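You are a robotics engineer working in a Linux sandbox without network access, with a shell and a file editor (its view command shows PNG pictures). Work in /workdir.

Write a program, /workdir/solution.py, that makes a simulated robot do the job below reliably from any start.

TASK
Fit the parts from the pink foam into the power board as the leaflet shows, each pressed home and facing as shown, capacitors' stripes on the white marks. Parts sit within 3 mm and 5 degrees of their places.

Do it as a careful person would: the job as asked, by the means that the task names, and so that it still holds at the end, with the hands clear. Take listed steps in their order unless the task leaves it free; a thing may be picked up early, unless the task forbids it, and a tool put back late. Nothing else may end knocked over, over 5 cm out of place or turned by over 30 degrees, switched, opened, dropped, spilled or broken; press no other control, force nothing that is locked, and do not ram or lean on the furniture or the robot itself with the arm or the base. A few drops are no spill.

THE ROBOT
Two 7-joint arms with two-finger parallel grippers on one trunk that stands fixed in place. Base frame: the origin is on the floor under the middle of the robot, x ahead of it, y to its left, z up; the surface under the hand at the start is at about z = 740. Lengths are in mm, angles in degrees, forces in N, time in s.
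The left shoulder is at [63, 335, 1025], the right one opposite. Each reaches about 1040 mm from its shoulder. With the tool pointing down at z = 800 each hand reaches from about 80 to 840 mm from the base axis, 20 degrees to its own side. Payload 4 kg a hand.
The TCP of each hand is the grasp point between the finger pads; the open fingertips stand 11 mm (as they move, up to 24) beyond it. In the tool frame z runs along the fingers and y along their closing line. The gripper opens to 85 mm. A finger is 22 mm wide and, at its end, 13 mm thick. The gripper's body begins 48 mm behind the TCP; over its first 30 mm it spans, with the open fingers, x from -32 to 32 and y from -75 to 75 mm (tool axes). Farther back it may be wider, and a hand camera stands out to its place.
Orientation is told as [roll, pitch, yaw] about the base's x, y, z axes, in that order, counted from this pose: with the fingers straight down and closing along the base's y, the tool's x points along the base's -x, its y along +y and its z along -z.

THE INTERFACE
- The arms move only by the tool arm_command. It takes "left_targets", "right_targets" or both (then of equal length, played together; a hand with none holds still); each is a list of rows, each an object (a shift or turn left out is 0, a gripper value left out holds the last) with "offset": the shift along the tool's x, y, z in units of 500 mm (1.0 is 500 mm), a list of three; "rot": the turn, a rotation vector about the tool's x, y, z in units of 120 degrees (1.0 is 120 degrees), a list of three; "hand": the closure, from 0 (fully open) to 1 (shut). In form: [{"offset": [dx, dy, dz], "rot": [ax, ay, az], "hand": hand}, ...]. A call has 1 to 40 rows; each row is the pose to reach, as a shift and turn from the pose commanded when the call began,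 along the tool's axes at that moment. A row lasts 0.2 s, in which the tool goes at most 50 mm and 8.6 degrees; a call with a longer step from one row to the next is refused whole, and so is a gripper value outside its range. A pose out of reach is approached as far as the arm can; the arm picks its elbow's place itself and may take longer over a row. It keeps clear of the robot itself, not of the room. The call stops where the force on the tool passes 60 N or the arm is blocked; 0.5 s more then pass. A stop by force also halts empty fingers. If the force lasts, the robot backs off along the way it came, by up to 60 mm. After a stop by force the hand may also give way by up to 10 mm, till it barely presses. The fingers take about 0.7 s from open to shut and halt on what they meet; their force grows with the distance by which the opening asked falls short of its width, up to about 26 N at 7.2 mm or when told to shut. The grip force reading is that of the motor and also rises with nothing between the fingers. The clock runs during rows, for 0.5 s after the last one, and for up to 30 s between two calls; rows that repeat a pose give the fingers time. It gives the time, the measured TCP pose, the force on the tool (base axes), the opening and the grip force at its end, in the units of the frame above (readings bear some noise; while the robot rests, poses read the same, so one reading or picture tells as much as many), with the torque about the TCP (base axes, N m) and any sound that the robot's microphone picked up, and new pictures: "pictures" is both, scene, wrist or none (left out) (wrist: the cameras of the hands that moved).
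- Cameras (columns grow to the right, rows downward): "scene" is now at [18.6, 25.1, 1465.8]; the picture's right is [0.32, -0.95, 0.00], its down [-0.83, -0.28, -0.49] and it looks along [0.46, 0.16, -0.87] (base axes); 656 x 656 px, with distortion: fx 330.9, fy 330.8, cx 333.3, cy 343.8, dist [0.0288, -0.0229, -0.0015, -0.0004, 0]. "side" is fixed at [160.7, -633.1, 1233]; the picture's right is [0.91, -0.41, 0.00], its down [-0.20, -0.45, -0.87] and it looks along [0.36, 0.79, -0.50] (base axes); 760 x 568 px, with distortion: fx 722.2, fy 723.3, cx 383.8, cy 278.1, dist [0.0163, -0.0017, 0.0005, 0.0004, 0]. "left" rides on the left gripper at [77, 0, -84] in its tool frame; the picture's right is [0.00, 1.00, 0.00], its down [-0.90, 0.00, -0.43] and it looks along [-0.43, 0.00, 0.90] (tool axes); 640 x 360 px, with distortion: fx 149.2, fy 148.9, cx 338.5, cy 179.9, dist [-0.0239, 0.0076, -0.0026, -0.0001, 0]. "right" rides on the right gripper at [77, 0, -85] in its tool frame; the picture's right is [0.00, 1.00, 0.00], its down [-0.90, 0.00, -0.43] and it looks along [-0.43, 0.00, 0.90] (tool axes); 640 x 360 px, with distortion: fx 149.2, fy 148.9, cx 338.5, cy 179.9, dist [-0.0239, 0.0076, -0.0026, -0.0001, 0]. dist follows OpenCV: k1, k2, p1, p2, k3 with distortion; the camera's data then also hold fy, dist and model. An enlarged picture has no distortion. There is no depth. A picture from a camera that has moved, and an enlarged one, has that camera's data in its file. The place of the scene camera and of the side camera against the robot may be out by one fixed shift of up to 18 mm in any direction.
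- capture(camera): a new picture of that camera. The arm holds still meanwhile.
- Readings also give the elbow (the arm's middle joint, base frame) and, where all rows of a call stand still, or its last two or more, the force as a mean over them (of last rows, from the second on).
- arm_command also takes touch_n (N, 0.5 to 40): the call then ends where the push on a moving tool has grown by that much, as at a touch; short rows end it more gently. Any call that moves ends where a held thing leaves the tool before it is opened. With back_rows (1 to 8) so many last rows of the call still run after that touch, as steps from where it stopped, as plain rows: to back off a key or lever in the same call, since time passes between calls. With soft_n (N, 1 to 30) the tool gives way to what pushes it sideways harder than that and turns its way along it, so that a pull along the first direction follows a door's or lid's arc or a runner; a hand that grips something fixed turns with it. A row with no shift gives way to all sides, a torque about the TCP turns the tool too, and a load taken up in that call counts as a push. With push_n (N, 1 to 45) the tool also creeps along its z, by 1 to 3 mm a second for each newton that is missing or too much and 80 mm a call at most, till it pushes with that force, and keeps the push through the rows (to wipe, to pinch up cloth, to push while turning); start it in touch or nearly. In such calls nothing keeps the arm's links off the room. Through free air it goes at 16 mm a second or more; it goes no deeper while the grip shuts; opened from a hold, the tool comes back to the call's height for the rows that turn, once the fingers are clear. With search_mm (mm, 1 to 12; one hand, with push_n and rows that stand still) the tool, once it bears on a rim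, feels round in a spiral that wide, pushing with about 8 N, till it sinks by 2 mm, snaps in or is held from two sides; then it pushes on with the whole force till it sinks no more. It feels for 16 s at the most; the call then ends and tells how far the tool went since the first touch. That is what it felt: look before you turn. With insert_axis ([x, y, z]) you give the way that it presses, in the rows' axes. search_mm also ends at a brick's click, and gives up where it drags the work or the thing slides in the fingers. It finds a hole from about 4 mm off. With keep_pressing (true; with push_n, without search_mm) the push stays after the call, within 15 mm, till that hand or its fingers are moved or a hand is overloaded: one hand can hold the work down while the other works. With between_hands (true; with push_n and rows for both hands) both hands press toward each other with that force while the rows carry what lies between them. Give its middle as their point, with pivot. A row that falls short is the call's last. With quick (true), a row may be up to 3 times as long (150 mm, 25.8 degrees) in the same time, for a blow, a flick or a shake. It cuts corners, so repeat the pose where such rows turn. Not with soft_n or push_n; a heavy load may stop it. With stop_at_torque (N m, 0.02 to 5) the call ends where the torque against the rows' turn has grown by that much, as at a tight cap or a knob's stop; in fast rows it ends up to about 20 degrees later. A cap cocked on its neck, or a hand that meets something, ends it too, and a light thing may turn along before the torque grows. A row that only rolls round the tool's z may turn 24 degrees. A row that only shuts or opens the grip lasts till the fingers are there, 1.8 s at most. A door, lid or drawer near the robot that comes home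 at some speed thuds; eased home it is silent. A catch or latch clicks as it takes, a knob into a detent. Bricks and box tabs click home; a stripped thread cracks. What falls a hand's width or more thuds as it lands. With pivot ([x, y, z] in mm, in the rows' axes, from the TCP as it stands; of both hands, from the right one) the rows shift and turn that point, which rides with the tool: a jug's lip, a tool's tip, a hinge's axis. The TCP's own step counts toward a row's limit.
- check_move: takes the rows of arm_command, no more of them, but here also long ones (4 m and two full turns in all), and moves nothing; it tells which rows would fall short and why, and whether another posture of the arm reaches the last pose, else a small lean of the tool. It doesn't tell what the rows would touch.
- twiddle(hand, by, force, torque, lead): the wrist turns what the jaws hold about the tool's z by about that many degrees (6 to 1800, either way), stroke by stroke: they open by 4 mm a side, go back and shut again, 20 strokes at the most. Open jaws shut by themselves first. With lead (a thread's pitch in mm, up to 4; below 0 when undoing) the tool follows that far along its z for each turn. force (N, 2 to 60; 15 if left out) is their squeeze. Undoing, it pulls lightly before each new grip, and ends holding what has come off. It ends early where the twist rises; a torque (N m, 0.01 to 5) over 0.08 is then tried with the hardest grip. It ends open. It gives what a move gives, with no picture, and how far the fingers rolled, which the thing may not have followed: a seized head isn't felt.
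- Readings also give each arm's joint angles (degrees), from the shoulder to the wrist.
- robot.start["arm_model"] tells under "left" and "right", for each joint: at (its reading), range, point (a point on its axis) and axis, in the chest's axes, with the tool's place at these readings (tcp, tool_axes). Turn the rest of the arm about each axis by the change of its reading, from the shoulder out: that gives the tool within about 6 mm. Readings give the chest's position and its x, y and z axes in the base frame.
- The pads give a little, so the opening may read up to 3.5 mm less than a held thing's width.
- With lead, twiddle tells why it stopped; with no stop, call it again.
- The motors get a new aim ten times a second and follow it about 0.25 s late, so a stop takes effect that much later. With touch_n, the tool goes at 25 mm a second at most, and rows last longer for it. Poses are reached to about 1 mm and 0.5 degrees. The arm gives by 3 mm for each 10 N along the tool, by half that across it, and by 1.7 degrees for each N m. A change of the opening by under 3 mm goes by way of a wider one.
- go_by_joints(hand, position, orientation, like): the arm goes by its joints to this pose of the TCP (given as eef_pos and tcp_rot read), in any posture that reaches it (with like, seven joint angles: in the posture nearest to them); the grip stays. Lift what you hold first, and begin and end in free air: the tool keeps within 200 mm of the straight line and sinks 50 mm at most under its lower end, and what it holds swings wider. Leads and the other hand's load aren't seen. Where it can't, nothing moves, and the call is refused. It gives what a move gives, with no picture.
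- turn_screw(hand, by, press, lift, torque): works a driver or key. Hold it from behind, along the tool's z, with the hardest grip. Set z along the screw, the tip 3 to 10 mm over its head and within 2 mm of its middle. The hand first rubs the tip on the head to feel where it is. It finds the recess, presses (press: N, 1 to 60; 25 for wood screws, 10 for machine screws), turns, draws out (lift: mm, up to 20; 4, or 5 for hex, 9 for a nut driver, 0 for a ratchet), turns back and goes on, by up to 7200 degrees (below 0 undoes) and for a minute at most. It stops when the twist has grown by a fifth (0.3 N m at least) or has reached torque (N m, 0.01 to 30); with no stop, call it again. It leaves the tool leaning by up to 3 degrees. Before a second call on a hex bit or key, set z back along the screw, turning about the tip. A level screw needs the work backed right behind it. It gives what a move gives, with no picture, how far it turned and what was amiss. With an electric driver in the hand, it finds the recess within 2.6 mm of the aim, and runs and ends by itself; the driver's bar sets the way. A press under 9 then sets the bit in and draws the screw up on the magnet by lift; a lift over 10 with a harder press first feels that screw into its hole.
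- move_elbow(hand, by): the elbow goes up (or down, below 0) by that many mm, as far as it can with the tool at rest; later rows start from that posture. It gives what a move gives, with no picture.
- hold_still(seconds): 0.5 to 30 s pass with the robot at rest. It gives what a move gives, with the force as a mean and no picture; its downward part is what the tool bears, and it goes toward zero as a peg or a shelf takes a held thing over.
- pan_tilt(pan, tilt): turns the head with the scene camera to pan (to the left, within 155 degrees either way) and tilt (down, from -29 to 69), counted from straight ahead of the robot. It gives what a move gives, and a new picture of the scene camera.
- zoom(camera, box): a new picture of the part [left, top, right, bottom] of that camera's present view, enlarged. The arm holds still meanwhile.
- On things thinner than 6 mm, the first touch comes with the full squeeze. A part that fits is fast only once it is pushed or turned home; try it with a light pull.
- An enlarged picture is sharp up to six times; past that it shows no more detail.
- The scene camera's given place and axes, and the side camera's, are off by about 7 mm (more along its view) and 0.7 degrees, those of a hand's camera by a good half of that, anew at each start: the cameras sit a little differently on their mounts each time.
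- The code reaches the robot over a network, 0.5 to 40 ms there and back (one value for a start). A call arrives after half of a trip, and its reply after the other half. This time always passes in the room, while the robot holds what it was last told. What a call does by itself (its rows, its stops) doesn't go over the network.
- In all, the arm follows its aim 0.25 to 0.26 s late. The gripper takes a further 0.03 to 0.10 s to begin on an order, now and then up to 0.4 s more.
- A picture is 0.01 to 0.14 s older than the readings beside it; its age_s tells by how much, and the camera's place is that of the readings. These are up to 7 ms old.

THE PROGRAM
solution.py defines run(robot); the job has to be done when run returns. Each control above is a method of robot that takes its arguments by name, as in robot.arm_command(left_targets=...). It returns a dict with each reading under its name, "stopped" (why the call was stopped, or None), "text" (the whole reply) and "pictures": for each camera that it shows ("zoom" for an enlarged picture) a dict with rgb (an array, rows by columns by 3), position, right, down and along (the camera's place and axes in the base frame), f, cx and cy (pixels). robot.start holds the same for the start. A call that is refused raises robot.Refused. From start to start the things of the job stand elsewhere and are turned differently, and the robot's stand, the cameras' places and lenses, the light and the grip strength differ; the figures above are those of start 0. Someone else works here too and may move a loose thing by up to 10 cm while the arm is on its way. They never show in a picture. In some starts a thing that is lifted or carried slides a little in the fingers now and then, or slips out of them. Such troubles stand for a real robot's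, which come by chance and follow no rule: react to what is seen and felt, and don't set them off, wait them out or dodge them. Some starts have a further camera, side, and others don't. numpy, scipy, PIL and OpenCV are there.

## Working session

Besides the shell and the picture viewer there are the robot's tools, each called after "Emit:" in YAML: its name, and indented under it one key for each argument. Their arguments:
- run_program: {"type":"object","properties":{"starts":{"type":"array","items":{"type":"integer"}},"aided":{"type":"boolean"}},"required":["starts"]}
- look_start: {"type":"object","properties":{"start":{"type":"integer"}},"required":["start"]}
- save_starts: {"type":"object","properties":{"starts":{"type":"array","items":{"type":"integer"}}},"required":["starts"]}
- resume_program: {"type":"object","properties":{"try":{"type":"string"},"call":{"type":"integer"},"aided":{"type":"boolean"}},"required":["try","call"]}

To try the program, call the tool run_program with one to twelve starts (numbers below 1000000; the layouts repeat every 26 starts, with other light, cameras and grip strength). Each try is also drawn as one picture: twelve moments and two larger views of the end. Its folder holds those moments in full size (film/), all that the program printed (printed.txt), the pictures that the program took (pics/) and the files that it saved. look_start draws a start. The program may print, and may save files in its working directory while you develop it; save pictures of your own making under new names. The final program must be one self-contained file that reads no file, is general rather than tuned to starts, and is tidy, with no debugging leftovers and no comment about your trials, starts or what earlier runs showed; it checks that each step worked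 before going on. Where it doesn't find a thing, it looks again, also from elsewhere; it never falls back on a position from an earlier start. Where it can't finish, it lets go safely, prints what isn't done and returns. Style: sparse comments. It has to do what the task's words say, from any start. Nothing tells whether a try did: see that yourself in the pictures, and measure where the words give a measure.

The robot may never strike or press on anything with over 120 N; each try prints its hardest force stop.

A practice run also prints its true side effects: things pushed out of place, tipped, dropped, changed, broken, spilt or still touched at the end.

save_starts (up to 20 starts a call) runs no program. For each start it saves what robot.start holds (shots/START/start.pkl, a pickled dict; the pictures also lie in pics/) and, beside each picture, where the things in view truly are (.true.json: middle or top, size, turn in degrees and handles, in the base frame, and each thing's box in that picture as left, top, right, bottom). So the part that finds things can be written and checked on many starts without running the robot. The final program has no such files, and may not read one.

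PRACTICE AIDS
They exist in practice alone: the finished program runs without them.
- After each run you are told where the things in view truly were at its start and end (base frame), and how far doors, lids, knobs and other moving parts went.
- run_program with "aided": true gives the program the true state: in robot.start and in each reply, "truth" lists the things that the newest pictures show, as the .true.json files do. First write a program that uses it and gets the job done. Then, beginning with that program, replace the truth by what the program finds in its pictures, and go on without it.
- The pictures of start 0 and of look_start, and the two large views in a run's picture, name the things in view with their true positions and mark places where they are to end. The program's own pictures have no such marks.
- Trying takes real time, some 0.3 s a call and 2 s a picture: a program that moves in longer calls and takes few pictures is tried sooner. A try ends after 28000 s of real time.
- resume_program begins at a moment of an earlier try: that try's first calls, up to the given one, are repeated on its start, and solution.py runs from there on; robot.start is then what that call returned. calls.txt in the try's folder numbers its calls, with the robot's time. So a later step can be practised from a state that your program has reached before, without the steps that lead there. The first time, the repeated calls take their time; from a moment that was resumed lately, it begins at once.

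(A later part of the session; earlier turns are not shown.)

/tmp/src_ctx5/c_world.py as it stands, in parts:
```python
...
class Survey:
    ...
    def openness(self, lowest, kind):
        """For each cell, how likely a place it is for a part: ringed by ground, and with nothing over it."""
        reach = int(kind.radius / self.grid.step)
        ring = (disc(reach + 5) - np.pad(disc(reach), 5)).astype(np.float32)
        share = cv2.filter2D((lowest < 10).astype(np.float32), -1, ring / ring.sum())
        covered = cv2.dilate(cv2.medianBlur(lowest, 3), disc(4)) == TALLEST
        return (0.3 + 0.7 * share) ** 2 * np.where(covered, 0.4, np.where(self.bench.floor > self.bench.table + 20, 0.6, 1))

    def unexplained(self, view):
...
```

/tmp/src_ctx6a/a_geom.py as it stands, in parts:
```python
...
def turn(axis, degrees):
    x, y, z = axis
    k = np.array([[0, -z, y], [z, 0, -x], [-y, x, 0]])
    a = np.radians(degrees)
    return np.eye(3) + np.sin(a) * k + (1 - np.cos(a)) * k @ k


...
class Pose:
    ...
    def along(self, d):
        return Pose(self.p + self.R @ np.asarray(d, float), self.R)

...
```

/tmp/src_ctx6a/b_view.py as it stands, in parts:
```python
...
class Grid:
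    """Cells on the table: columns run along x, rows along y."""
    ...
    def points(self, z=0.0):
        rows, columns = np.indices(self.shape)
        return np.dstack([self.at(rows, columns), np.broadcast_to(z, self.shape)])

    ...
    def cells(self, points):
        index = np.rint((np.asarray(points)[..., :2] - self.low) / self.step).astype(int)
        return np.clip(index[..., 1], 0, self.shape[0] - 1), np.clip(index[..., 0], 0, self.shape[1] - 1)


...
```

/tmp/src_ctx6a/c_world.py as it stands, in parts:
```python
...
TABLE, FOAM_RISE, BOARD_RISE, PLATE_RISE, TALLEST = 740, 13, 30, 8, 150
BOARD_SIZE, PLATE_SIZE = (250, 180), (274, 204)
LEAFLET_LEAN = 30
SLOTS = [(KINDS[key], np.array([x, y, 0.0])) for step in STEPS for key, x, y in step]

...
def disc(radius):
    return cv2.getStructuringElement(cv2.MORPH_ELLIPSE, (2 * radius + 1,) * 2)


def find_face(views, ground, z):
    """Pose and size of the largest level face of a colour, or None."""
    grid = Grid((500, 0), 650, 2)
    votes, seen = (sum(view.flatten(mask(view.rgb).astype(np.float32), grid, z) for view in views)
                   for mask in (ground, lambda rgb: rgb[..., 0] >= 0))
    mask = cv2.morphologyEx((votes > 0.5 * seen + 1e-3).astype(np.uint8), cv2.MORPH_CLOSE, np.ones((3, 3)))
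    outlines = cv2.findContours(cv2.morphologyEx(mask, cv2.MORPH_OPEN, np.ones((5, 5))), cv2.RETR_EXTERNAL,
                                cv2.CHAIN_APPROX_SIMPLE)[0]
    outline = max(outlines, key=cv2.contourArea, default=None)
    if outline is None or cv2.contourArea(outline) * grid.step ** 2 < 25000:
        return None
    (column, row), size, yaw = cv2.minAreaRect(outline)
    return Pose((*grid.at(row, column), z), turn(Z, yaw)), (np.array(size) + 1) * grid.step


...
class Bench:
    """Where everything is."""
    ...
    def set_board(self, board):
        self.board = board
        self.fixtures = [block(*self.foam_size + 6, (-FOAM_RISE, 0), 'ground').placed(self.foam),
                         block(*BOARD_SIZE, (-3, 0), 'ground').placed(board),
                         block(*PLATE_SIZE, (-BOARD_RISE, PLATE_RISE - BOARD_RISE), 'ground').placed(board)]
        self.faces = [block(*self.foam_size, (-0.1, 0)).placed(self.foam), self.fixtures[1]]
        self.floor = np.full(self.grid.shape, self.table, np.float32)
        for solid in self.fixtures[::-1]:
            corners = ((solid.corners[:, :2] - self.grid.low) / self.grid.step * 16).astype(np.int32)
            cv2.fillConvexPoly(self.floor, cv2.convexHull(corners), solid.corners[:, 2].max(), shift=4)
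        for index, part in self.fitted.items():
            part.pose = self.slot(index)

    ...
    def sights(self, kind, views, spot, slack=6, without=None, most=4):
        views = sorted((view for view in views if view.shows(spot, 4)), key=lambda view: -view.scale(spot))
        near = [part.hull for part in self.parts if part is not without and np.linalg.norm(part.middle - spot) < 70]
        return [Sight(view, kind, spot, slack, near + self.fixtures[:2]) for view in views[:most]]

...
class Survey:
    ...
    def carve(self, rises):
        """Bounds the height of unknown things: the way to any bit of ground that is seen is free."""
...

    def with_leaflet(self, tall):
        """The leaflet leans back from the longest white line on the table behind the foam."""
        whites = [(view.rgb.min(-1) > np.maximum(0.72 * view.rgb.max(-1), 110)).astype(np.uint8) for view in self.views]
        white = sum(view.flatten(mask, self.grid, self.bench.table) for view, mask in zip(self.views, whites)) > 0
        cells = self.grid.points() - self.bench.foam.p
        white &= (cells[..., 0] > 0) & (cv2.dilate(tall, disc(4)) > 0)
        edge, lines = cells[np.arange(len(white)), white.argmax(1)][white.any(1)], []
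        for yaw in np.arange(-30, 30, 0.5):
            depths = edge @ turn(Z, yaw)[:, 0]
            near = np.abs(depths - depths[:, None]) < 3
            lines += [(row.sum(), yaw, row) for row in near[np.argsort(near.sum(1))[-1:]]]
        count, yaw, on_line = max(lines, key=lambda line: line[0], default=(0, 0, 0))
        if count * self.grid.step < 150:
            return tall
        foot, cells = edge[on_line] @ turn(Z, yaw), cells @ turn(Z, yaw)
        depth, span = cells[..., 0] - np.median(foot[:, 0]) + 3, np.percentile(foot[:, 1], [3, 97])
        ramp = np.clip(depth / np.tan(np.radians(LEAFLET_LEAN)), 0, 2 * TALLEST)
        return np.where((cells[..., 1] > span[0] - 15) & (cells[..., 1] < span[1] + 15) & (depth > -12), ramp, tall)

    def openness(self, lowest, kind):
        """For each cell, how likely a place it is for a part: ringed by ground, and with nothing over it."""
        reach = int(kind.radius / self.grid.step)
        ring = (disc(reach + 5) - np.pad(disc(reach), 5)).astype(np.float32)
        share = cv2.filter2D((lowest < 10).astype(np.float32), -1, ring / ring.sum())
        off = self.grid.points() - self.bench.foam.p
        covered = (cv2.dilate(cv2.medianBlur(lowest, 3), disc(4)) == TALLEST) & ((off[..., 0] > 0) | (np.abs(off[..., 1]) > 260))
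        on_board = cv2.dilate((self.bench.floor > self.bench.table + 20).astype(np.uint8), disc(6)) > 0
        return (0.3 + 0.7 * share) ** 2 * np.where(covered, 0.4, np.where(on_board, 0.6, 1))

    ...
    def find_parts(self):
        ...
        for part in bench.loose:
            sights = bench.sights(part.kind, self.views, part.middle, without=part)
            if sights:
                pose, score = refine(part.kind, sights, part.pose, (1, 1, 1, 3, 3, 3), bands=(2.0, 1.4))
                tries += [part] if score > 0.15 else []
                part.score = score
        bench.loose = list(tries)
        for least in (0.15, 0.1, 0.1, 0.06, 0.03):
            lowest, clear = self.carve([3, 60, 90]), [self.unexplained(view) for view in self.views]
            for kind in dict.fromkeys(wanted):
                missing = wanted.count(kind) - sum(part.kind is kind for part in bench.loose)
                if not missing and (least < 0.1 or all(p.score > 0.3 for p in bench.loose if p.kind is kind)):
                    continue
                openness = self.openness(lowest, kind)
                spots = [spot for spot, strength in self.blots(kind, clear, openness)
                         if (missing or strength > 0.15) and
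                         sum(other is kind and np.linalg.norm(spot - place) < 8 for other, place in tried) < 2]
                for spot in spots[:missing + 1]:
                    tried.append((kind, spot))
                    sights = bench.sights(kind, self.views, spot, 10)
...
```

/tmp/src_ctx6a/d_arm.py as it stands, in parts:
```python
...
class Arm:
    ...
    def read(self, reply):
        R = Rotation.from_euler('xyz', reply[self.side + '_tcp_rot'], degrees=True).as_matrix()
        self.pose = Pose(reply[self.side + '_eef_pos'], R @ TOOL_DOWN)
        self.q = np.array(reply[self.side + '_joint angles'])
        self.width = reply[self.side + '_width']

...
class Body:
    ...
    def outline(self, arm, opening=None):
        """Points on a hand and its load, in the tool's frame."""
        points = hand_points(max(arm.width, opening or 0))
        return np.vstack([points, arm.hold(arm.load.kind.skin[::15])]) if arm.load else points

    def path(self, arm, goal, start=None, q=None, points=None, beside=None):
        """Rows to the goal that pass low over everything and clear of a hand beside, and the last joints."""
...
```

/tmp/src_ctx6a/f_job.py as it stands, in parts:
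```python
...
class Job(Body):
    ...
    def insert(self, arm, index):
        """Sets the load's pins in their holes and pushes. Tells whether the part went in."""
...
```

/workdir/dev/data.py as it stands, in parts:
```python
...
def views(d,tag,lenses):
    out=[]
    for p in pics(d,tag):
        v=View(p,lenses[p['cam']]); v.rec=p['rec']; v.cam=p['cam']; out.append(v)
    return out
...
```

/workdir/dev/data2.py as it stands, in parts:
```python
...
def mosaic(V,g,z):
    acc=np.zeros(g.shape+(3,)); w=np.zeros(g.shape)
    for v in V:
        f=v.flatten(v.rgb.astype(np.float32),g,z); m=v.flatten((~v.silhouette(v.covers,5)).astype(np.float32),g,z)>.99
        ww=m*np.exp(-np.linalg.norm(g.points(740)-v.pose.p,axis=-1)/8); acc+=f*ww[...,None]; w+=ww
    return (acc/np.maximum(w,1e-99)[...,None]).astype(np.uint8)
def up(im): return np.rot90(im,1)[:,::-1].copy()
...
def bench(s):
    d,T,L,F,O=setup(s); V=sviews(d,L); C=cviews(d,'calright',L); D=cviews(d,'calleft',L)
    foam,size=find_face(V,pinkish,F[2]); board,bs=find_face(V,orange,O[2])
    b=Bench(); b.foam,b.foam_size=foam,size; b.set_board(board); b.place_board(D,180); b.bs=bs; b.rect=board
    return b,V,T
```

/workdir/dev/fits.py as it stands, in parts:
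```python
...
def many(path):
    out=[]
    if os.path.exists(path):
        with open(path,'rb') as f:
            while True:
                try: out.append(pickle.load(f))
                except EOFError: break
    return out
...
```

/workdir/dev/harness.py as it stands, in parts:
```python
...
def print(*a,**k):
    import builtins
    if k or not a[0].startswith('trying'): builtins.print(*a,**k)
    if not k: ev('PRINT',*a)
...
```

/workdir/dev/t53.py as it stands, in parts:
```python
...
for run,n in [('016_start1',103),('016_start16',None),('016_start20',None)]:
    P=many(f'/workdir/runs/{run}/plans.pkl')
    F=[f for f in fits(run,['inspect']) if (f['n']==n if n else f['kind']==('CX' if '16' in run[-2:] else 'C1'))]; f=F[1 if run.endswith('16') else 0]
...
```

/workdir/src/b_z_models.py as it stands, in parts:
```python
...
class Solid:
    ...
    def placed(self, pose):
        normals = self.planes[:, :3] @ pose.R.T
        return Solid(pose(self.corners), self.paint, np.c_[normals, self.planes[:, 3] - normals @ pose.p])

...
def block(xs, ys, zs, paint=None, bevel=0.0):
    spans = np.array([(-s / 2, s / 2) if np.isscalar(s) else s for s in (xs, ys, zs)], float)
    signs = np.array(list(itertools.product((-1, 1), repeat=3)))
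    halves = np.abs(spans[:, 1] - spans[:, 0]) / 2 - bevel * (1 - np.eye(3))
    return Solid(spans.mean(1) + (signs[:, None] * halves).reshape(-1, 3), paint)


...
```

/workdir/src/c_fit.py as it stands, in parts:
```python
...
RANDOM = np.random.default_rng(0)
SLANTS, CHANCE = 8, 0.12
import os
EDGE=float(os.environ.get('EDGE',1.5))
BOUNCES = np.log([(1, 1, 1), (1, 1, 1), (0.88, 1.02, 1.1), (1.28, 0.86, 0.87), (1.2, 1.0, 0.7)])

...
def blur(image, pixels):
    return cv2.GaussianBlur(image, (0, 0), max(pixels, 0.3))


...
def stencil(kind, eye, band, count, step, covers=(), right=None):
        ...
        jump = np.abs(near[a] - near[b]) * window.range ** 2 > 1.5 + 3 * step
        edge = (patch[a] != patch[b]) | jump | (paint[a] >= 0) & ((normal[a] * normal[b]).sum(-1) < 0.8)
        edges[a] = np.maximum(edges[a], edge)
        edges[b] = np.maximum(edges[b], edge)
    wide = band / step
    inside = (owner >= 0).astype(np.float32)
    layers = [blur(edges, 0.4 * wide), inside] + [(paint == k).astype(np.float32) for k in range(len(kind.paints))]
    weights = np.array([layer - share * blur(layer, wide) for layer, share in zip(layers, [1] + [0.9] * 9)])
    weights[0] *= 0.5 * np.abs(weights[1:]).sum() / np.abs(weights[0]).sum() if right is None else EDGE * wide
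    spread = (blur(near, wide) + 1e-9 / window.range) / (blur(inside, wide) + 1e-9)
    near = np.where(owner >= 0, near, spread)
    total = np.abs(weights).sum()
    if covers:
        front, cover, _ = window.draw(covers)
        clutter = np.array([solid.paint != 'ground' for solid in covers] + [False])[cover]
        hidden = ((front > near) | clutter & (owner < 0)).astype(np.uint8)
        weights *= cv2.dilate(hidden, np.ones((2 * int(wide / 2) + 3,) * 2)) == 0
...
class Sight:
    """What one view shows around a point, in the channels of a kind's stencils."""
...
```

View /workdir/pics/t.png

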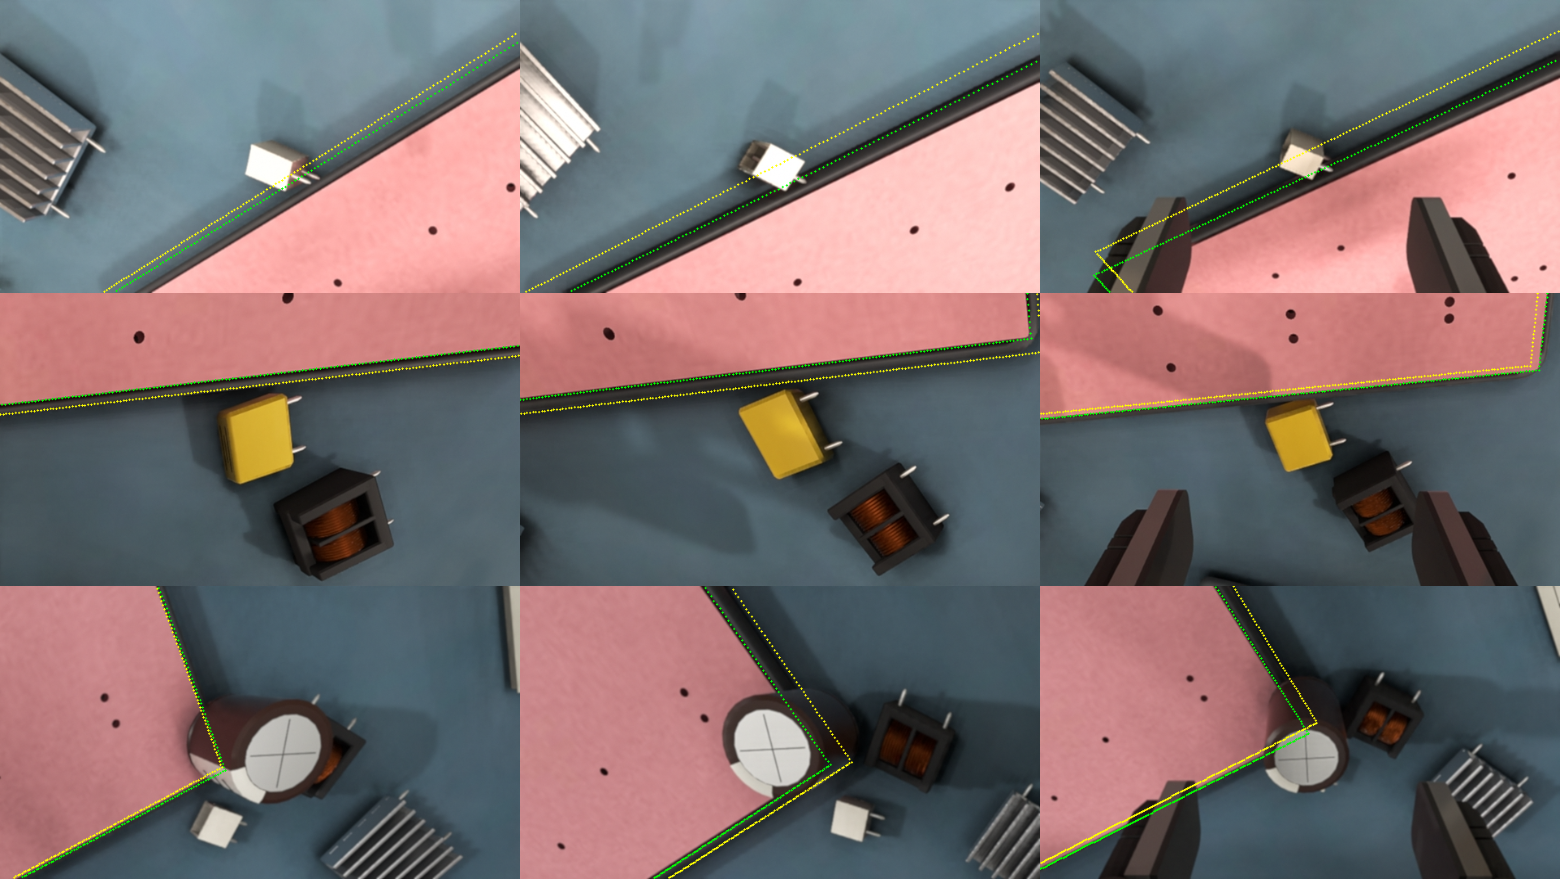

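```bash
cd /workdir; python3 - <<'EOF'
import re
p='src/c_fit.py'; s=open(p).read()
s=s.replace("SLANTS, CHANCE = 8, 0.12\nimport os\nEDGE=float(os.environ.get('EDGE',1.5))\n","SLANTS, CHANCE = 8, 0.12\n").replace("else EDGE * wide","else 1.5 * wide")
open(p,'w').write(s)
p='src/c_world.py'; s=open(p).read()
s=s.replace("""                                cv2.CHAIN_APPROX_SIMPLE)[0]""","""                                cv2.CHAIN_APPROX_NONE)[0]""")
s=s.replace("""    (column, row), size, yaw = cv2.minAreaRect(outline)
    return Pose((*grid.at(row, column), z), turn(Z, yaw)), (np.array(size) + 1) * grid.step
""","""    edge, tries = grid.at(outline[:, 0, 1], outline[:, 0, 0]), []
    for yaw in cv2.minAreaRect(outline)[2] + np.arange(-4, 4, 0.25):
        depths = edge @ turn(Z, yaw)[:2, :2] @ np.c_[np.eye(2), -np.eye(2)]
        sides = np.array([np.median(depth[depth > depth.max() - 14]) for depth in depths.T])
        tries.append((np.abs(depths - sides).min(1).clip(max=3).sum(), yaw, sides))
    _, yaw, sides = min(tries, key=lambda result: result[0])
    return Pose(z * Z, turn(Z, yaw)).along((*(sides[:2] - sides[2:]) / 2, 0)), sides[:2] + sides[2:] + grid.step
""")
open(p,'w').write(s)
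import cv2,glob,numpy as np,pickle,sys
sys.path.insert(0,'dev')
from fits import *
ims=[]
for s in (1,2,9,10,13,15,16,19,20,21,22,24):
    d=f'runs/016_start{s}'; im=cv2.imread(sorted(glob.glob(d+'/stock_*.jpg'))[0]); P=many(d+'/plans.pkl')[0]; tall=cv2.imdecode(P['tall'],0)
    g=Grid(P['foam'][0]+[0,60,0],(300,480),1.0); t=np.rot90(tall[Bench().grid.cells(g.points())],1)[:,::-1]
    c=cv2.findContours((t>0).astype(np.uint8),cv2.RETR_LIST,cv2.CHAIN_APPROX_NONE)[0]; cv2.drawContours(im,c,-1,(0,0,255),1); im=im[:130,100:900].copy(); cv2.putText(im,str(s),(5,120),0,.7,(0,255,0),2); ims.append(im)
cv2.imwrite('pics/t.png',np.hstack([np.vstack(ims[:6]),np.vstack(ims[6:])]))
EOF
```

```text
(no output)
```

View /workdir/pics/t.png

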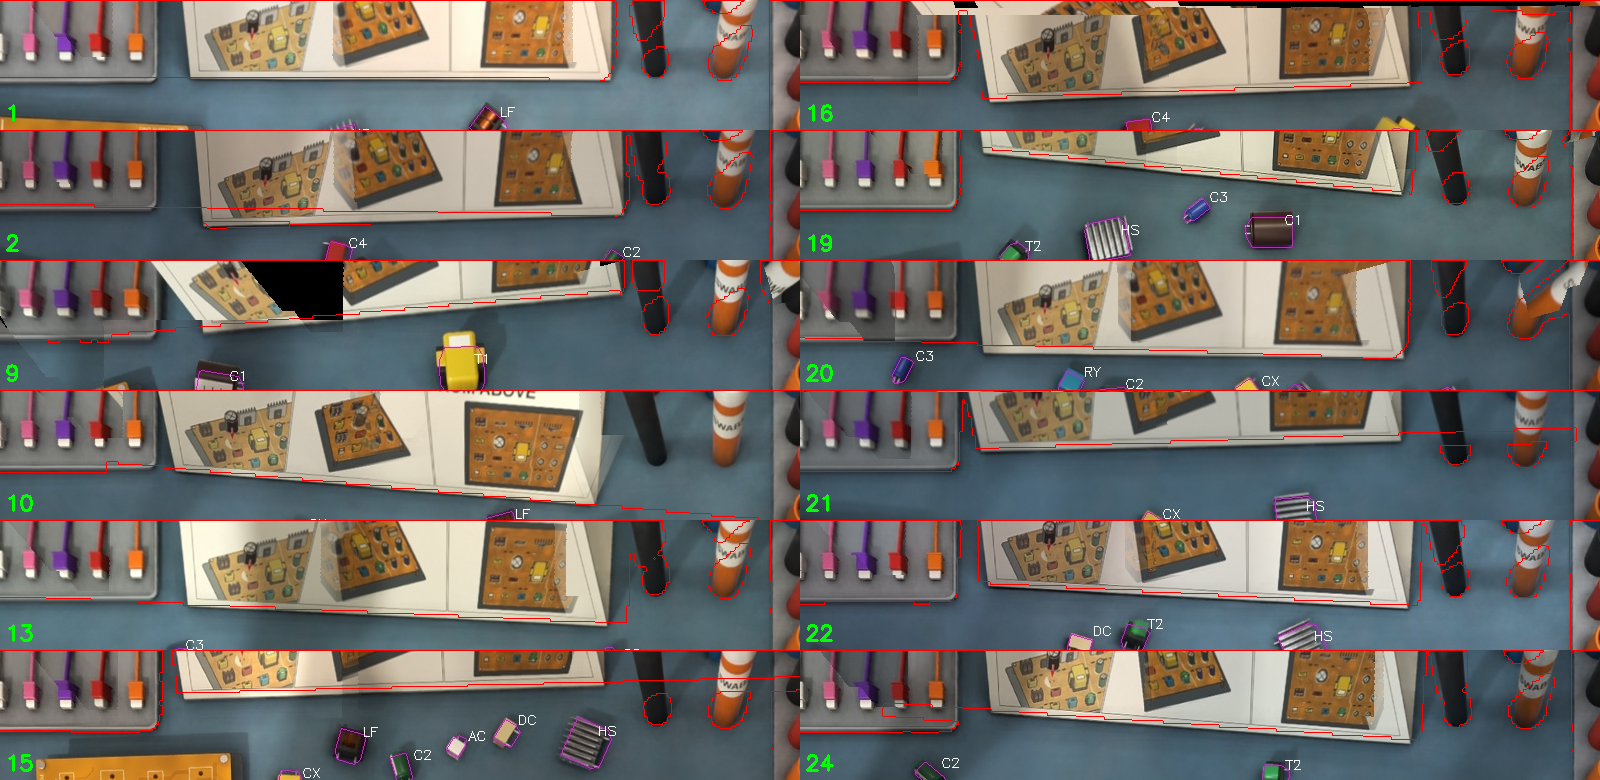

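```bash
cd /workdir; cp -r src /tmp/src_ctx7a; python3 - <<'EOF'
p='src/c_world.py'; s=open(p).read()
a=s.index('    def with_leaflet'); b=s.index('    def openness')
s=s[:a]+'''    def with_leaflet(self, tall):
        """The leaflet leans back from the straightest stretch of what stands behind the foam."""
        cells, depths, lines = self.grid.points() - self.bench.foam.p, np.arange(100, 450, 2), []
        front = cells[np.arange(len(tall)), ((tall > 0) & (cells[..., 0] > 0)).argmax(1)]
        for yaw in np.arange(-30, 30, 0.5):
            near = (np.abs(front @ turn(Z, yaw)[:, 0] - depths[:, None]) < 3).astype(np.float32)
            shares = cv2.blur(near, (LEAFLET_WIDTH // self.grid.step, 1), borderType=cv2.BORDER_CONSTANT)
            depth, row = np.unravel_index(shares.argmax(), shares.shape)
            lines.append((shares.max(), yaw, depths[depth], front[row] @ turn(Z, yaw)[:, 1]))
        share, yaw, depth, middle = max(lines)
        behind, aside, _ = np.moveaxis(cells @ turn(Z, yaw) - (depth + 3, middle, 0), -1, 0)
        ramp = np.clip(behind / np.tan(np.radians(LEAFLET_LEAN)), 0, 2 * TALLEST)
        return np.where((share > 0.6) & (np.abs(aside) < LEAFLET_WIDTH / 2 + 18) & (behind > -20), ramp, tall)

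'''+s[b:]
s=s.replace("LEAFLET_LEAN = 30\n","LEAFLET_WIDTH, LEAFLET_LEAN = 420, 30\n")
open(p,'w').write(s)
EOF
cd dev; cat >> t10.py <<'EOF'
    im=up(mosaic(V,g,748)); t=up(b.tall[b.grid.cells(g.points())])
    cv2.drawContours(im,cv2.findContours((t>0).astype(np.uint8),cv2.RETR_LIST,cv2.CHAIN_APPROX_NONE)[0],-1,(255,0,0),1); cv2.putText(im,str(s),(105,120),0,.7,(0,255,0),2); cv2.imwrite(f'/tmp/leaf{s}.png',im[:130,100:900,::-1])
EOF
(OMP_NUM_THREADS=1 python3 t10.py 1 2 9 10 13 15 > /tmp/a.txt 2>&1 &  OMP_NUM_THREADS=1 python3 t10.py 16 19 20 21 22 24 > /tmp/b.txt 2>&1; wait); cat /tmp/a.txt /tmp/b.txt | cut -c1-250
python3 -c "
import cv2,numpy as np
ims=[cv2.imread(f'/tmp/leaf{s}.png') for s in (1,2,9,10,13,15,16,19,20,21,22,24)]
cv2.imwrite('/workdir/pics/t.png',np.hstack([np.vstack(ims[:6]),np.vstack(ims[6:])]))"
```

```text
1 foam [ 425.   -170.    752.84] 90.0 [266. 196.] board [ 0.46 -0.52 14.97] 0.5 [250.96 180.84] t 3.8 32.8 0.0
   19 C1 0.39, DC 0.45, T1 0.29, C4 0.36, CX 0.37, RY 0.36, CX 0.36, C2 0.31, HS 0.25, C2 0.30, HS 0.24, BD 0.29, LF 0.27, LF 0.26, T2 0.29, C3 0.29, AC 0.30, C2 0.24, C3 0.18
   rect [-0.02 -0.31  0.  ] -0.2
2 foam [ 424.   -120.    753.18] 90.0 [266. 194.] board [ 0.33 -0.28 14.67] 0.1 [249.6  180.18] t 2.8 14.5 0.0
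   19 C1 0.40, T1 0.34, RY 0.46, BD 0.44, LF 0.37, CX 0.38, HS 0.29, C2 0.34, DC 0.39, C3 0.35, LF 0.30, T2 0.32, AC 0.35, CX 0.30, C2 0.28, C2 0.27, C3 0.25, HS 0.17, C4 0.15
   rect [ 0.02 -0.22 -0.  ] 0.1
9 foam [ 622.   -171.    753.23] 90.0 [264. 194.] board [ 0.16  0.18 14.71] -0.1 [180.42 249.95] t 2.8 15.4 0.0
   19 CX 0.45, C2 0.40, C1 0.33, BD 0.39, C4 0.39, C2 0.37, T2 0.37, T1 0.26, LF 0.33, CX 0.36, HS 0.28, LF 0.32, DC 0.33, C3 0.28, C2 0.25, HS 0.20, RY 0.25, AC 0.24, C3 0.15
   rect [-0.03 -0.32  0.  ] -0.0
10 foam [ 372.   -120.    752.97] 0.0 [194. 266.] board [-0.54  0.09 14.82] 0.4 [180. 250.] t 2.2 13.9 0.0
   19 C1 0.37, C4 0.43, BD 0.41, LF 0.39, T1 0.30, CX 0.41, CX 0.40, C2 0.37, C2 0.36, T2 0.38, DC 0.40, RY 0.37, AC 0.41, HS 0.26, C2 0.29, C3 0.31, C3 0.28, HS 0.20, LF 0.15
   rect [ 0.54 -1.09  0.  ] -0.4
13 foam [424.   -20.   753.27] 90.0 [266. 194.] board [ 0.49 -0.34 14.62] 0.4 [181.07 249.93] t 2.2 12.7 0.0
   19 C1 0.43, T1 0.34, CX 0.47, BD 0.39, HS 0.32, AC 0.45, C2 0.38, C2 0.37, HS 0.28, C3 0.35, C2 0.33, C3 0.35, CX 0.34, C4 0.32, RY 0.32, LF 0.28, DC 0.33, T2 0.30, LF 0.26
   rect [ 0.28 -0.53 -0.  ] 0.2
15 foam [474.   -20.   753.41] 90.0 [262. 194.] board [ 0.03  0.24 15.17] 0.0 [250.66 180.28] t 2.6 15.1 0.0
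   19 C1 0.44, RY 0.47, BD 0.43, T1 0.32, C2 0.42, C2 0.41, T2 0.38, CX 0.38, C3 0.37, AC 0.42, C4 0.35, CX 0.36, LF 0.31, C3 0.30, C2 0.26, HS 0.20, LF 0.16, HS 0.14, DC 0.17
   rect [ 0.28 -0.42 -0.  ] -0.1
16 foam [ 573.   -119.    753.16] 90.0 [264. 196.] board [-0.21  0.6  14.92] 0.4 [250.12 180.53] t 3.5 31.0 0.0
   19 CX 0.44, AC 0.49, CX 0.44, T1 0.29, LF 0.36, BD 0.38, C3 0.37, C3 0.37, C2 0.34, DC 0.35, HS 0.24, C2 0.28, T2 0.28, LF 0.25, C1 0.22, HS 0.17, C2 0.20, RY 0.16, C4 0.15
   rect [-0.2  -0.55  0.  ] 0.0
19 foam [524.   -70.   752.99] 0.0 [194. 266.] board [ 0.21  0.12 15.3 ] -0.2 [180.46 250.55] t 3.0 15.3 0.0
   19 T1 0.37, C1 0.40, CX 0.45, C2 0.42, DC 0.44, BD 0.40, AC 0.46, LF 0.35, RY 0.37, HS 0.29, C4 0.36, C2 0.34, T2 0.33, C3 0.33, LF 0.29, CX 0.30, C2 0.24, HS 0.18, C3 0.12
   rect [-0.  -0.5 -0. ] 0.1
20 foam [ 424.   -170.    753.19] 0.0 [194. 266.] board [-0.23  0.37 15.01] -0.5 [180.23 249.86] t 2.5 16.6 0.0
   19 C2 0.41, T1 0.30, CX 0.42, BD 0.36, C2 0.36, DC 0.39, C1 0.29, C3 0.34, T2 0.31, LF 0.27, C4 0.29, LF 0.27, AC 0.33, C2 0.26, HS 0.22, HS 0.19, RY 0.17, CX 0.15, C3 0.12
   rect [-0.04 -0.36 -0.  ] -0.1
21 foam [ 372.   -119.    752.83] 90.0 [264. 194.] board [-0.63  0.04 14.73] 0.2 [249.86 180.71] t 2.4 12.9 0.0
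   19 T1 0.36, BD 0.40, C1 0.32, C4 0.38, LF 0.35, C2 0.34, CX 0.36, DC 0.38, C3 0.35, AC 0.38, CX 0.33, C2 0.31, C3 0.31, T2 0.30, RY 0.30, LF 0.28, HS 0.21, C2 0.20, HS 0.16
   rect [ 0.19 -0.45  0.  ] 0.1
22 foam [ 475.   -120.64  753.18] 90.5 [263.41 193.97] board [ 0.43 -0.22 14.91] 0.0 [249.95 180.5 ] t 2.3 14.3 0.0
   19 T1 0.40, CX 0.46, RY 0.44, BD 0.42, HS 0.34, LF 0.38, C1 0.33, AC 0.44, C2 0.36, DC 0.38, C4 0.35, T2 0.35, LF 0.32, C3 0.33, HS 0.26, C3 0.32, C2 0.28, C2 0.24, CX 0.20
   rect [-0.07 -0.49 -0.  ] 0.0
24 foam [ 423.32 -219.34  753.09] 90.5 [264.45 194.42] board [ 0.25 -0.38 15.39] 0.3 [180.02 250.2 ] t 2.5 15.6 0.0
   19 T1 0.40, C1 0.41, C2 0.39, LF 0.36, C4 0.38, C2 0.35, DC 0.39, AC 0.40, CX 0.35, BD 0.34, HS 0.27, RY 0.33, LF 0.30, C2 0.31, T2 0.29, C3 0.27, C3 0.24, CX 0.23, HS 0.16
   rect [-0.37 -0.63 -0.  ] -0.1
```

View /workdir/pics/t.png

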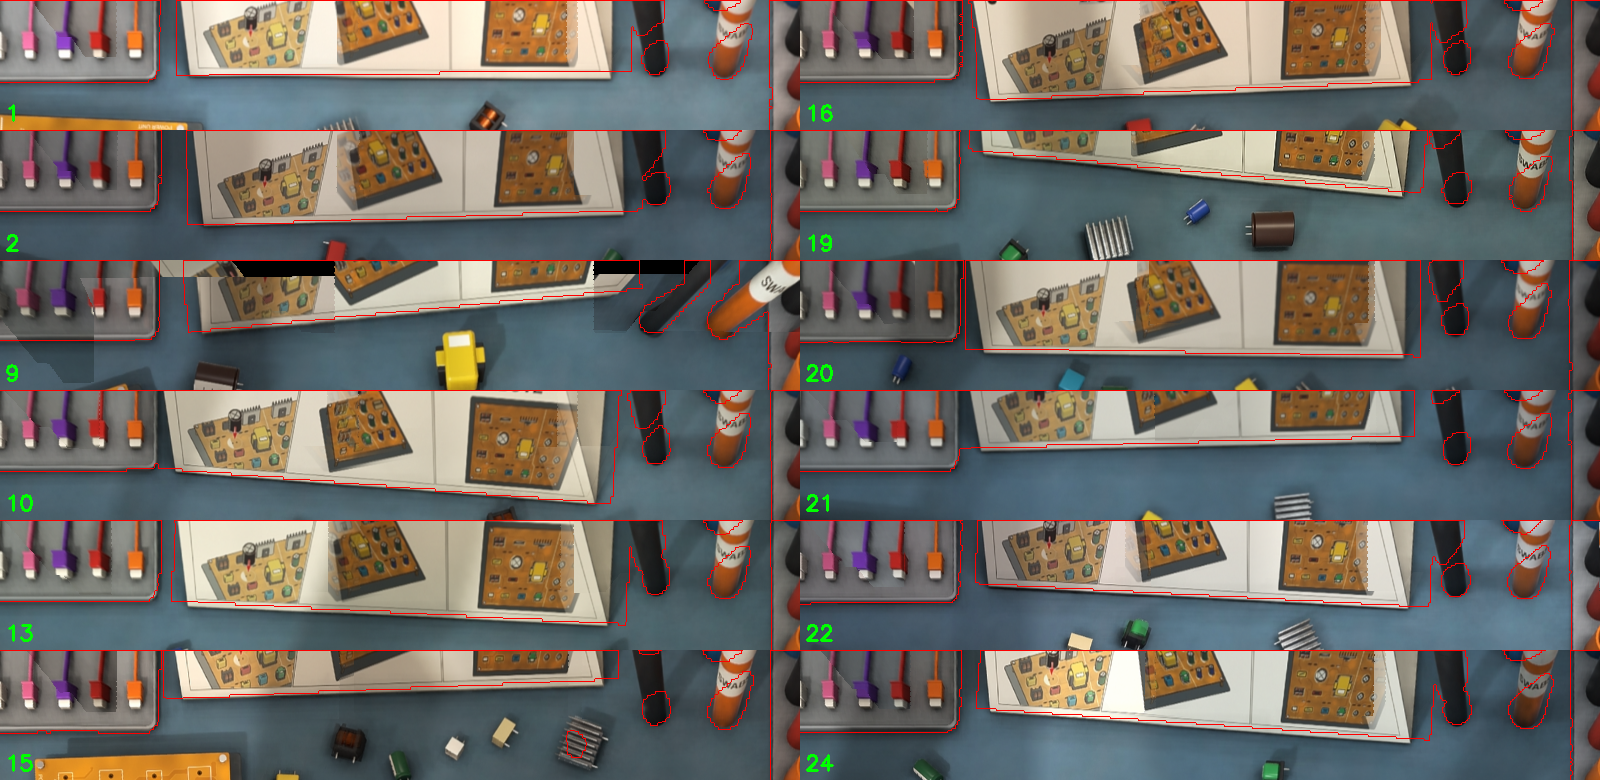

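```bash
cd /workdir; ls pics | grep s15; python3 -c "
import cv2,glob
f=[x for x in glob.glob('/workdir/pics/s15*')+glob.glob('/tmp/s15*')]; print(f); im=cv2.imread(f[0]); print(im.shape); cv2.imwrite('/workdir/pics/t.png',im[:600,:960])"
```

```text
s15.png
['/workdir/pics/s15.png']
(601, 1922, 3)
```

View /workdir/pics/t.png

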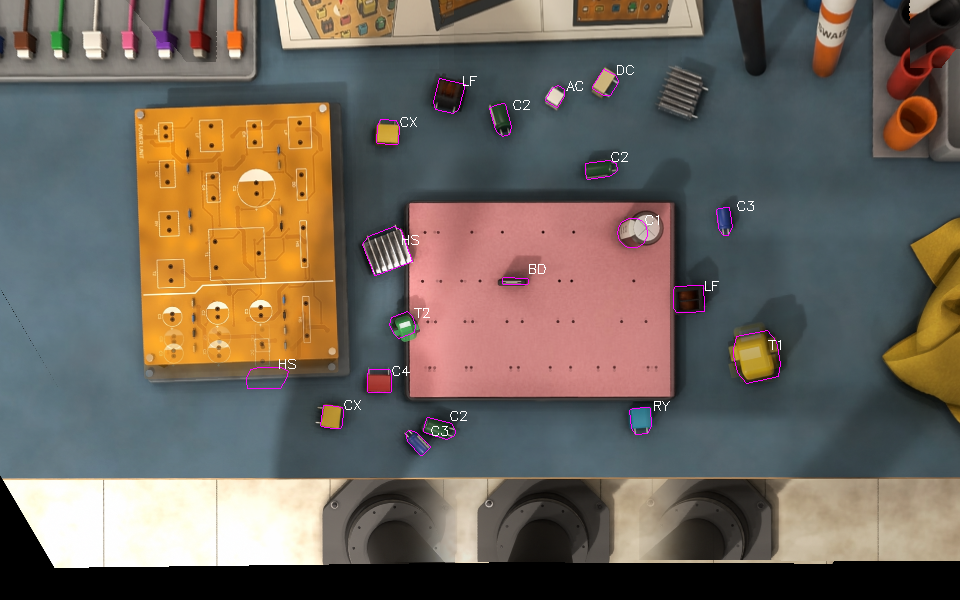

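```bash
cd /workdir; python3 - <<'EOF'
def sub(p,*pairs):
    s=open(p).read()
    for a,b in pairs:
        assert s.count(a)==1,(p,a,s.count(a))
        s=s.replace(a,b)
    open(p,'w').write(s)
open('dev/ed.py','w').write('''def sub(p,*pairs):
    p='/workdir/'+p; s=open(p).read()
    for a,b in pairs:
        assert s.count(a)==1,(p,a,s.count(a))
        s=s.replace(a,b)
    open(p,'w').write(s)
def cut(p,a,b,new):
    """Replaces from the start of a up to the start of b."""
    p='/workdir/'+p; s=open(p).read(); assert s.count(a)==1,(a,s.count(a)); i=s.index(a); j=s.index(b,i+1) if b else len(s)
    open(p,'w').write(s[:i]+new+s[j:])
''')
sub('src/c_world.py',
("(depth + 3, middle, 0)","(depth, middle, 0)"),
("""        covered = (cv2.dilate(cv2.medianBlur(lowest, 3), disc(4)) == TALLEST) & ((off[..., 0] > 0) | (np.abs(off[..., 1]) > 260))
""","""        labels, _ = ndimage.label(cv2.medianBlur(lowest, 3) == TALLEST)
        large = (labels > 0) & (np.bincount(labels.ravel())[labels] * self.grid.step ** 2 > 4000)
        covered = (cv2.dilate(large.astype(np.uint8), disc(4)) > 0) & ((off[..., 0] > 0) | (np.abs(off[..., 1]) > 260))
"""),
("""        return [Sight(view, kind, spot, slack, near + self.fixtures[:2]) for view in views[:most]]""",
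"""        return [Sight(view, kind, spot, slack, near + self.faces) for view in views[:most]]"""),
("""        self.faces = [block(*self.foam_size, (-0.1, 0)).placed(self.foam), self.fixtures[1]]""",
"""        self.faces = [block(*self.foam_size, (-0.1, 0), 'ground').placed(self.foam), self.fixtures[1]]"""),
)
EOF
cd dev; (OMP_NUM_THREADS=1 python3 t10.py 1 2 9 10 13 15 > /tmp/a.txt 2>&1 &  OMP_NUM_THREADS=1 python3 t10.py 16 19 20 21 22 24 > /tmp/b.txt 2>&1; wait); cat /tmp/a.txt /tmp/b.txt | grep -v "rect\|foam" | awk -F, '{print substr($1,1,6), $(NF-3),$(NF-2),$(NF-1),$NF, ($0 ~ / e[0-9]/ ? "ERR " $0 : "")}'
```

```text
   19   C3 0.28  AC 0.27  LF 0.16 e183  C3 0.18 ERR    19 C1 0.39, DC 0.45, T1 0.28, RY 0.37, C4 0.36, CX 0.37, CX 0.36, C2 0.31, HS 0.26, C2 0.30, HS 0.23, T2 0.29, C2 0.27, LF 0.26, BD 0.27, C3 0.28, AC 0.27, LF 0.16 e183, C3 0.18
   19   CX 0.27  C3 0.25  C2 0.23  HS 0.16 
   19   RY 0.26  AC 0.30  HS 0.20  C3 0.19 
   19   HS 0.26  C3 0.31  C2 0.29  HS 0.23 
   19   RY 0.32  LF 0.28  DC 0.32  T2 0.29 
   19   C3 0.32  C2 0.27  HS 0.18  HS 0.17 
   19   C4 0.27  HS 0.20  C2 0.23  LF 0.18 e471 ERR    19 CX 0.44, AC 0.49, LF 0.38, T1 0.29, CX 0.41, BD 0.38, C3 0.36, C3 0.36, RY 0.35, DC 0.35, C2 0.30, C2 0.30, C1 0.24, HS 0.23, T2 0.28, C4 0.27, HS 0.20, C2 0.23, LF 0.18 e471
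   19   C3 0.31  C2 0.26  LF 0.21 e377  HS 0.18 ERR    19 T1 0.38, C1 0.38, CX 0.46, C2 0.41, BD 0.42, DC 0.44, AC 0.46, HS 0.31, LF 0.34, RY 0.37, C2 0.33, T2 0.33, C3 0.34, CX 0.32, C4 0.31 e13, C3 0.31, C2 0.26, LF 0.21 e377, HS 0.18
   19   HS 0.21  HS 0.20  LF 0.20 e130  LF 0.20 ERR    19 T1 0.32, RY 0.41, CX 0.40, C2 0.36, CX 0.38, BD 0.36, C3 0.37, C2 0.35, DC 0.39, C1 0.29, T2 0.33, C4 0.32, C3 0.33, AC 0.35, C2 0.26, HS 0.21, HS 0.20, LF 0.20 e130, LF 0.20
   19   T2 0.29  HS 0.20  C2 0.21  HS 0.15 
   19   C3 0.31  HS 0.22  C2 0.24  CX 0.22 
   19   T2 0.29  C3 0.23  CX 0.23  HS 0.18 
```

```bash
cd /workdir; python3 -c "
import cv2,numpy as np
im=[cv2.imread(f'pics/s{s}.png')[:520,:960] for s in (1,16,19,20)]
cv2.imwrite('pics/t.png',cv2.resize(np.vstack([np.hstack(im[:2]),np.hstack(im[2:])]),None,fx=.85,fy=.85,interpolation=cv2.INTER_AREA))"
```

```text
(no output)
```

View /workdir/pics/t.png

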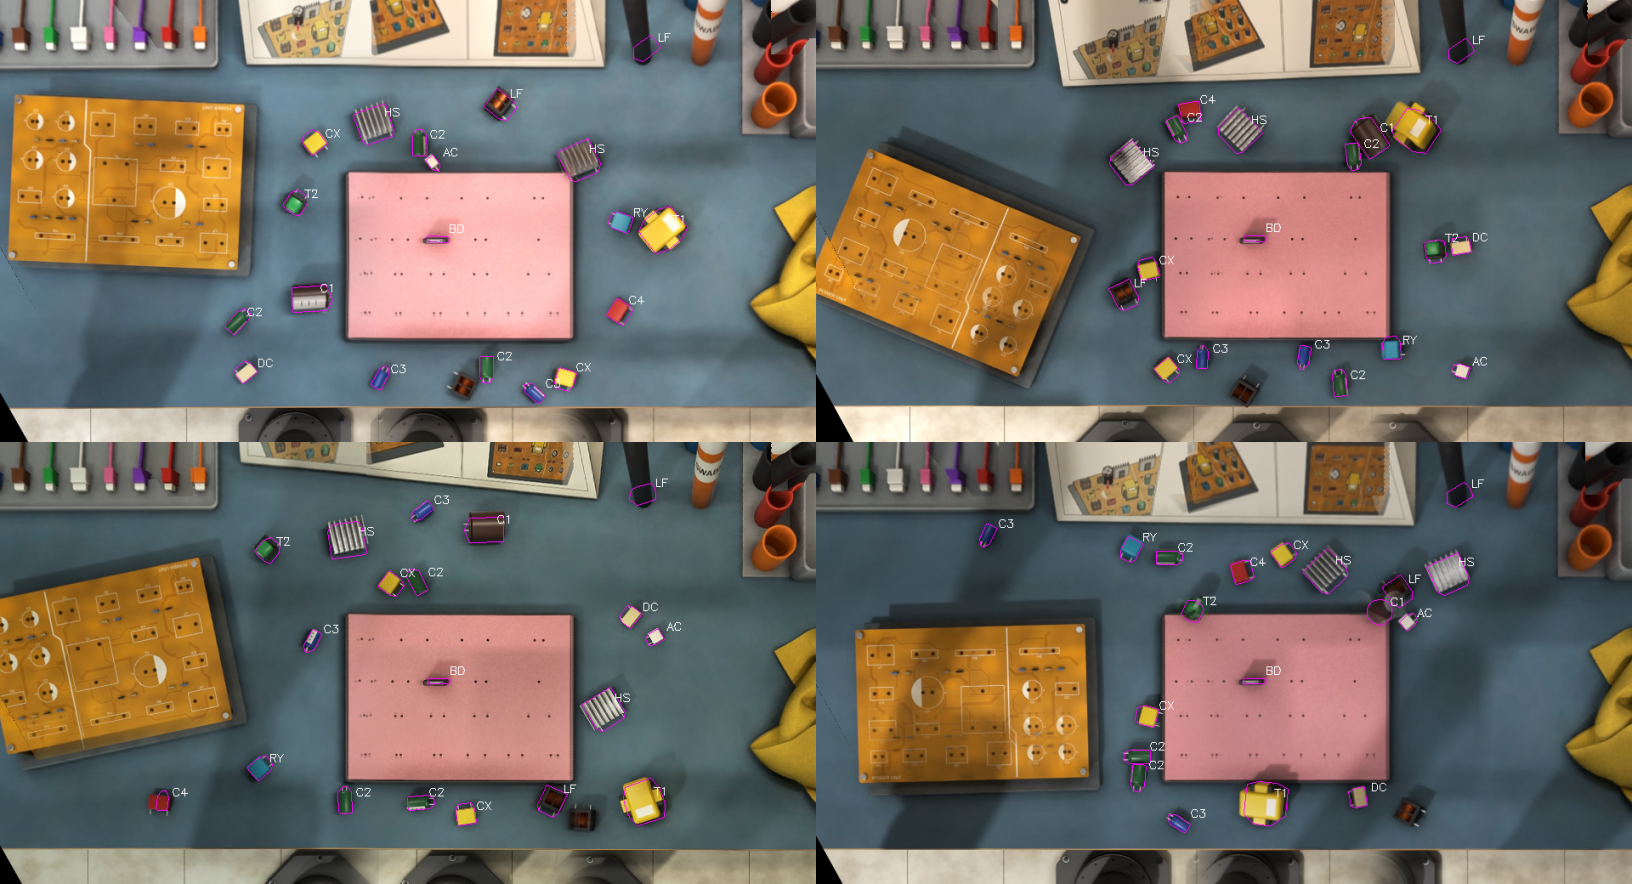

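```bash
cd /workdir/dev; python3 - <<'EOF'
from ed import *
sub('src/c_world.py',
("""        labels, _ = ndimage.label(cv2.medianBlur(lowest, 3) == TALLEST)
        large = (labels > 0) & (np.bincount(labels.ravel())[labels] * self.grid.step ** 2 > 4000)
        covered = (cv2.dilate(large.astype(np.uint8), disc(4)) > 0) & ((off[..., 0] > 0) | (np.abs(off[..., 1]) > 260))
""","""        covered = cv2.dilate(cv2.medianBlur(lowest, 3), disc(4)) == TALLEST
        covered &= (off[..., 0] > 0) | (np.abs(off[..., 1]) > 260)
"""),
("self.carve([3, 60, 90])","self.carve([3, 30, 45, 60, 90])"),
("""                missing = wanted.count(kind) - sum(part.kind is kind for part in bench.loose)
""","""                missing = wanted.count(kind) - sum(part.kind is kind and part.score > 2 * least for part in bench.loose)
"""),
)
EOF
cat > sv <<'EOF'
cd /workdir/dev; (OMP_NUM_THREADS=1 python3 t10.py 1 2 9 10 13 15 > /tmp/a.txt 2>&1 &  OMP_NUM_THREADS=1 python3 t10.py 16 19 20 21 22 24 > /tmp/b.txt 2>&1; wait); cat /tmp/a.txt /tmp/b.txt | grep -v "rect" | awk -F, '/foam/{n=split($0,w," "); printf "%s t=%s", w[1], w[n-1]; next} {e=""; for(i=1;i<=NF;i++) if($i ~ / e[0-9]/) e=e" ERR"$i; print substr($1,1,6), $(NF-3),$(NF-2),$(NF-1),$NF, e}'
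EOF
chmod +x sv; ./sv
```

```text
1 t=21.0   19   C3 0.29  C2 0.24  AC 0.27  C3 0.18 
2 t=12.9   19   C2 0.28  C2 0.27  C3 0.25  HS 0.17 
9 t=16.3   19   C3 0.27  RY 0.26  C3 0.23  AC 0.24 
10 t=12.6   19   HS 0.26  C2 0.31  C3 0.31  HS 0.24 
13 t=12.5   19   LF 0.30  LF 0.29  T2 0.30  DC 0.30 
15 t=11.8   19   C3 0.32  C2 0.28  HS 0.20  HS 0.13 
16 t=22.3   19   C1 0.22  HS 0.17  C2 0.20  RY 0.15 
19 t=13.6   19   CX 0.29  C2 0.26  HS 0.20  C4 0.22 
20 t=14.6   19   LF 0.26  C2 0.25  HS 0.20  HS 0.18 
21 t=13.3   19   C3 0.30  HS 0.20  C2 0.23  HS 0.16 
22 t=14.3   19   C2 0.31  C3 0.30  C2 0.26  CX 0.18 
24 t=13.0   19   T2 0.26  C3 0.25  CX 0.23  HS 0.17 
```

```bash
cd /workdir; python3 -c "
import cv2,numpy as np
im=[cv2.imread(f'pics/s{s}.png')[20:490,130:850] for s in (15,2,21,24,16,20)]
cv2.imwrite('pics/t.png',cv2.resize(np.vstack([np.hstack(im[:3]),np.hstack(im[3:])]),None,fx=.75,fy=.75,interpolation=cv2.INTER_AREA))"
```

```text
(no output)
```

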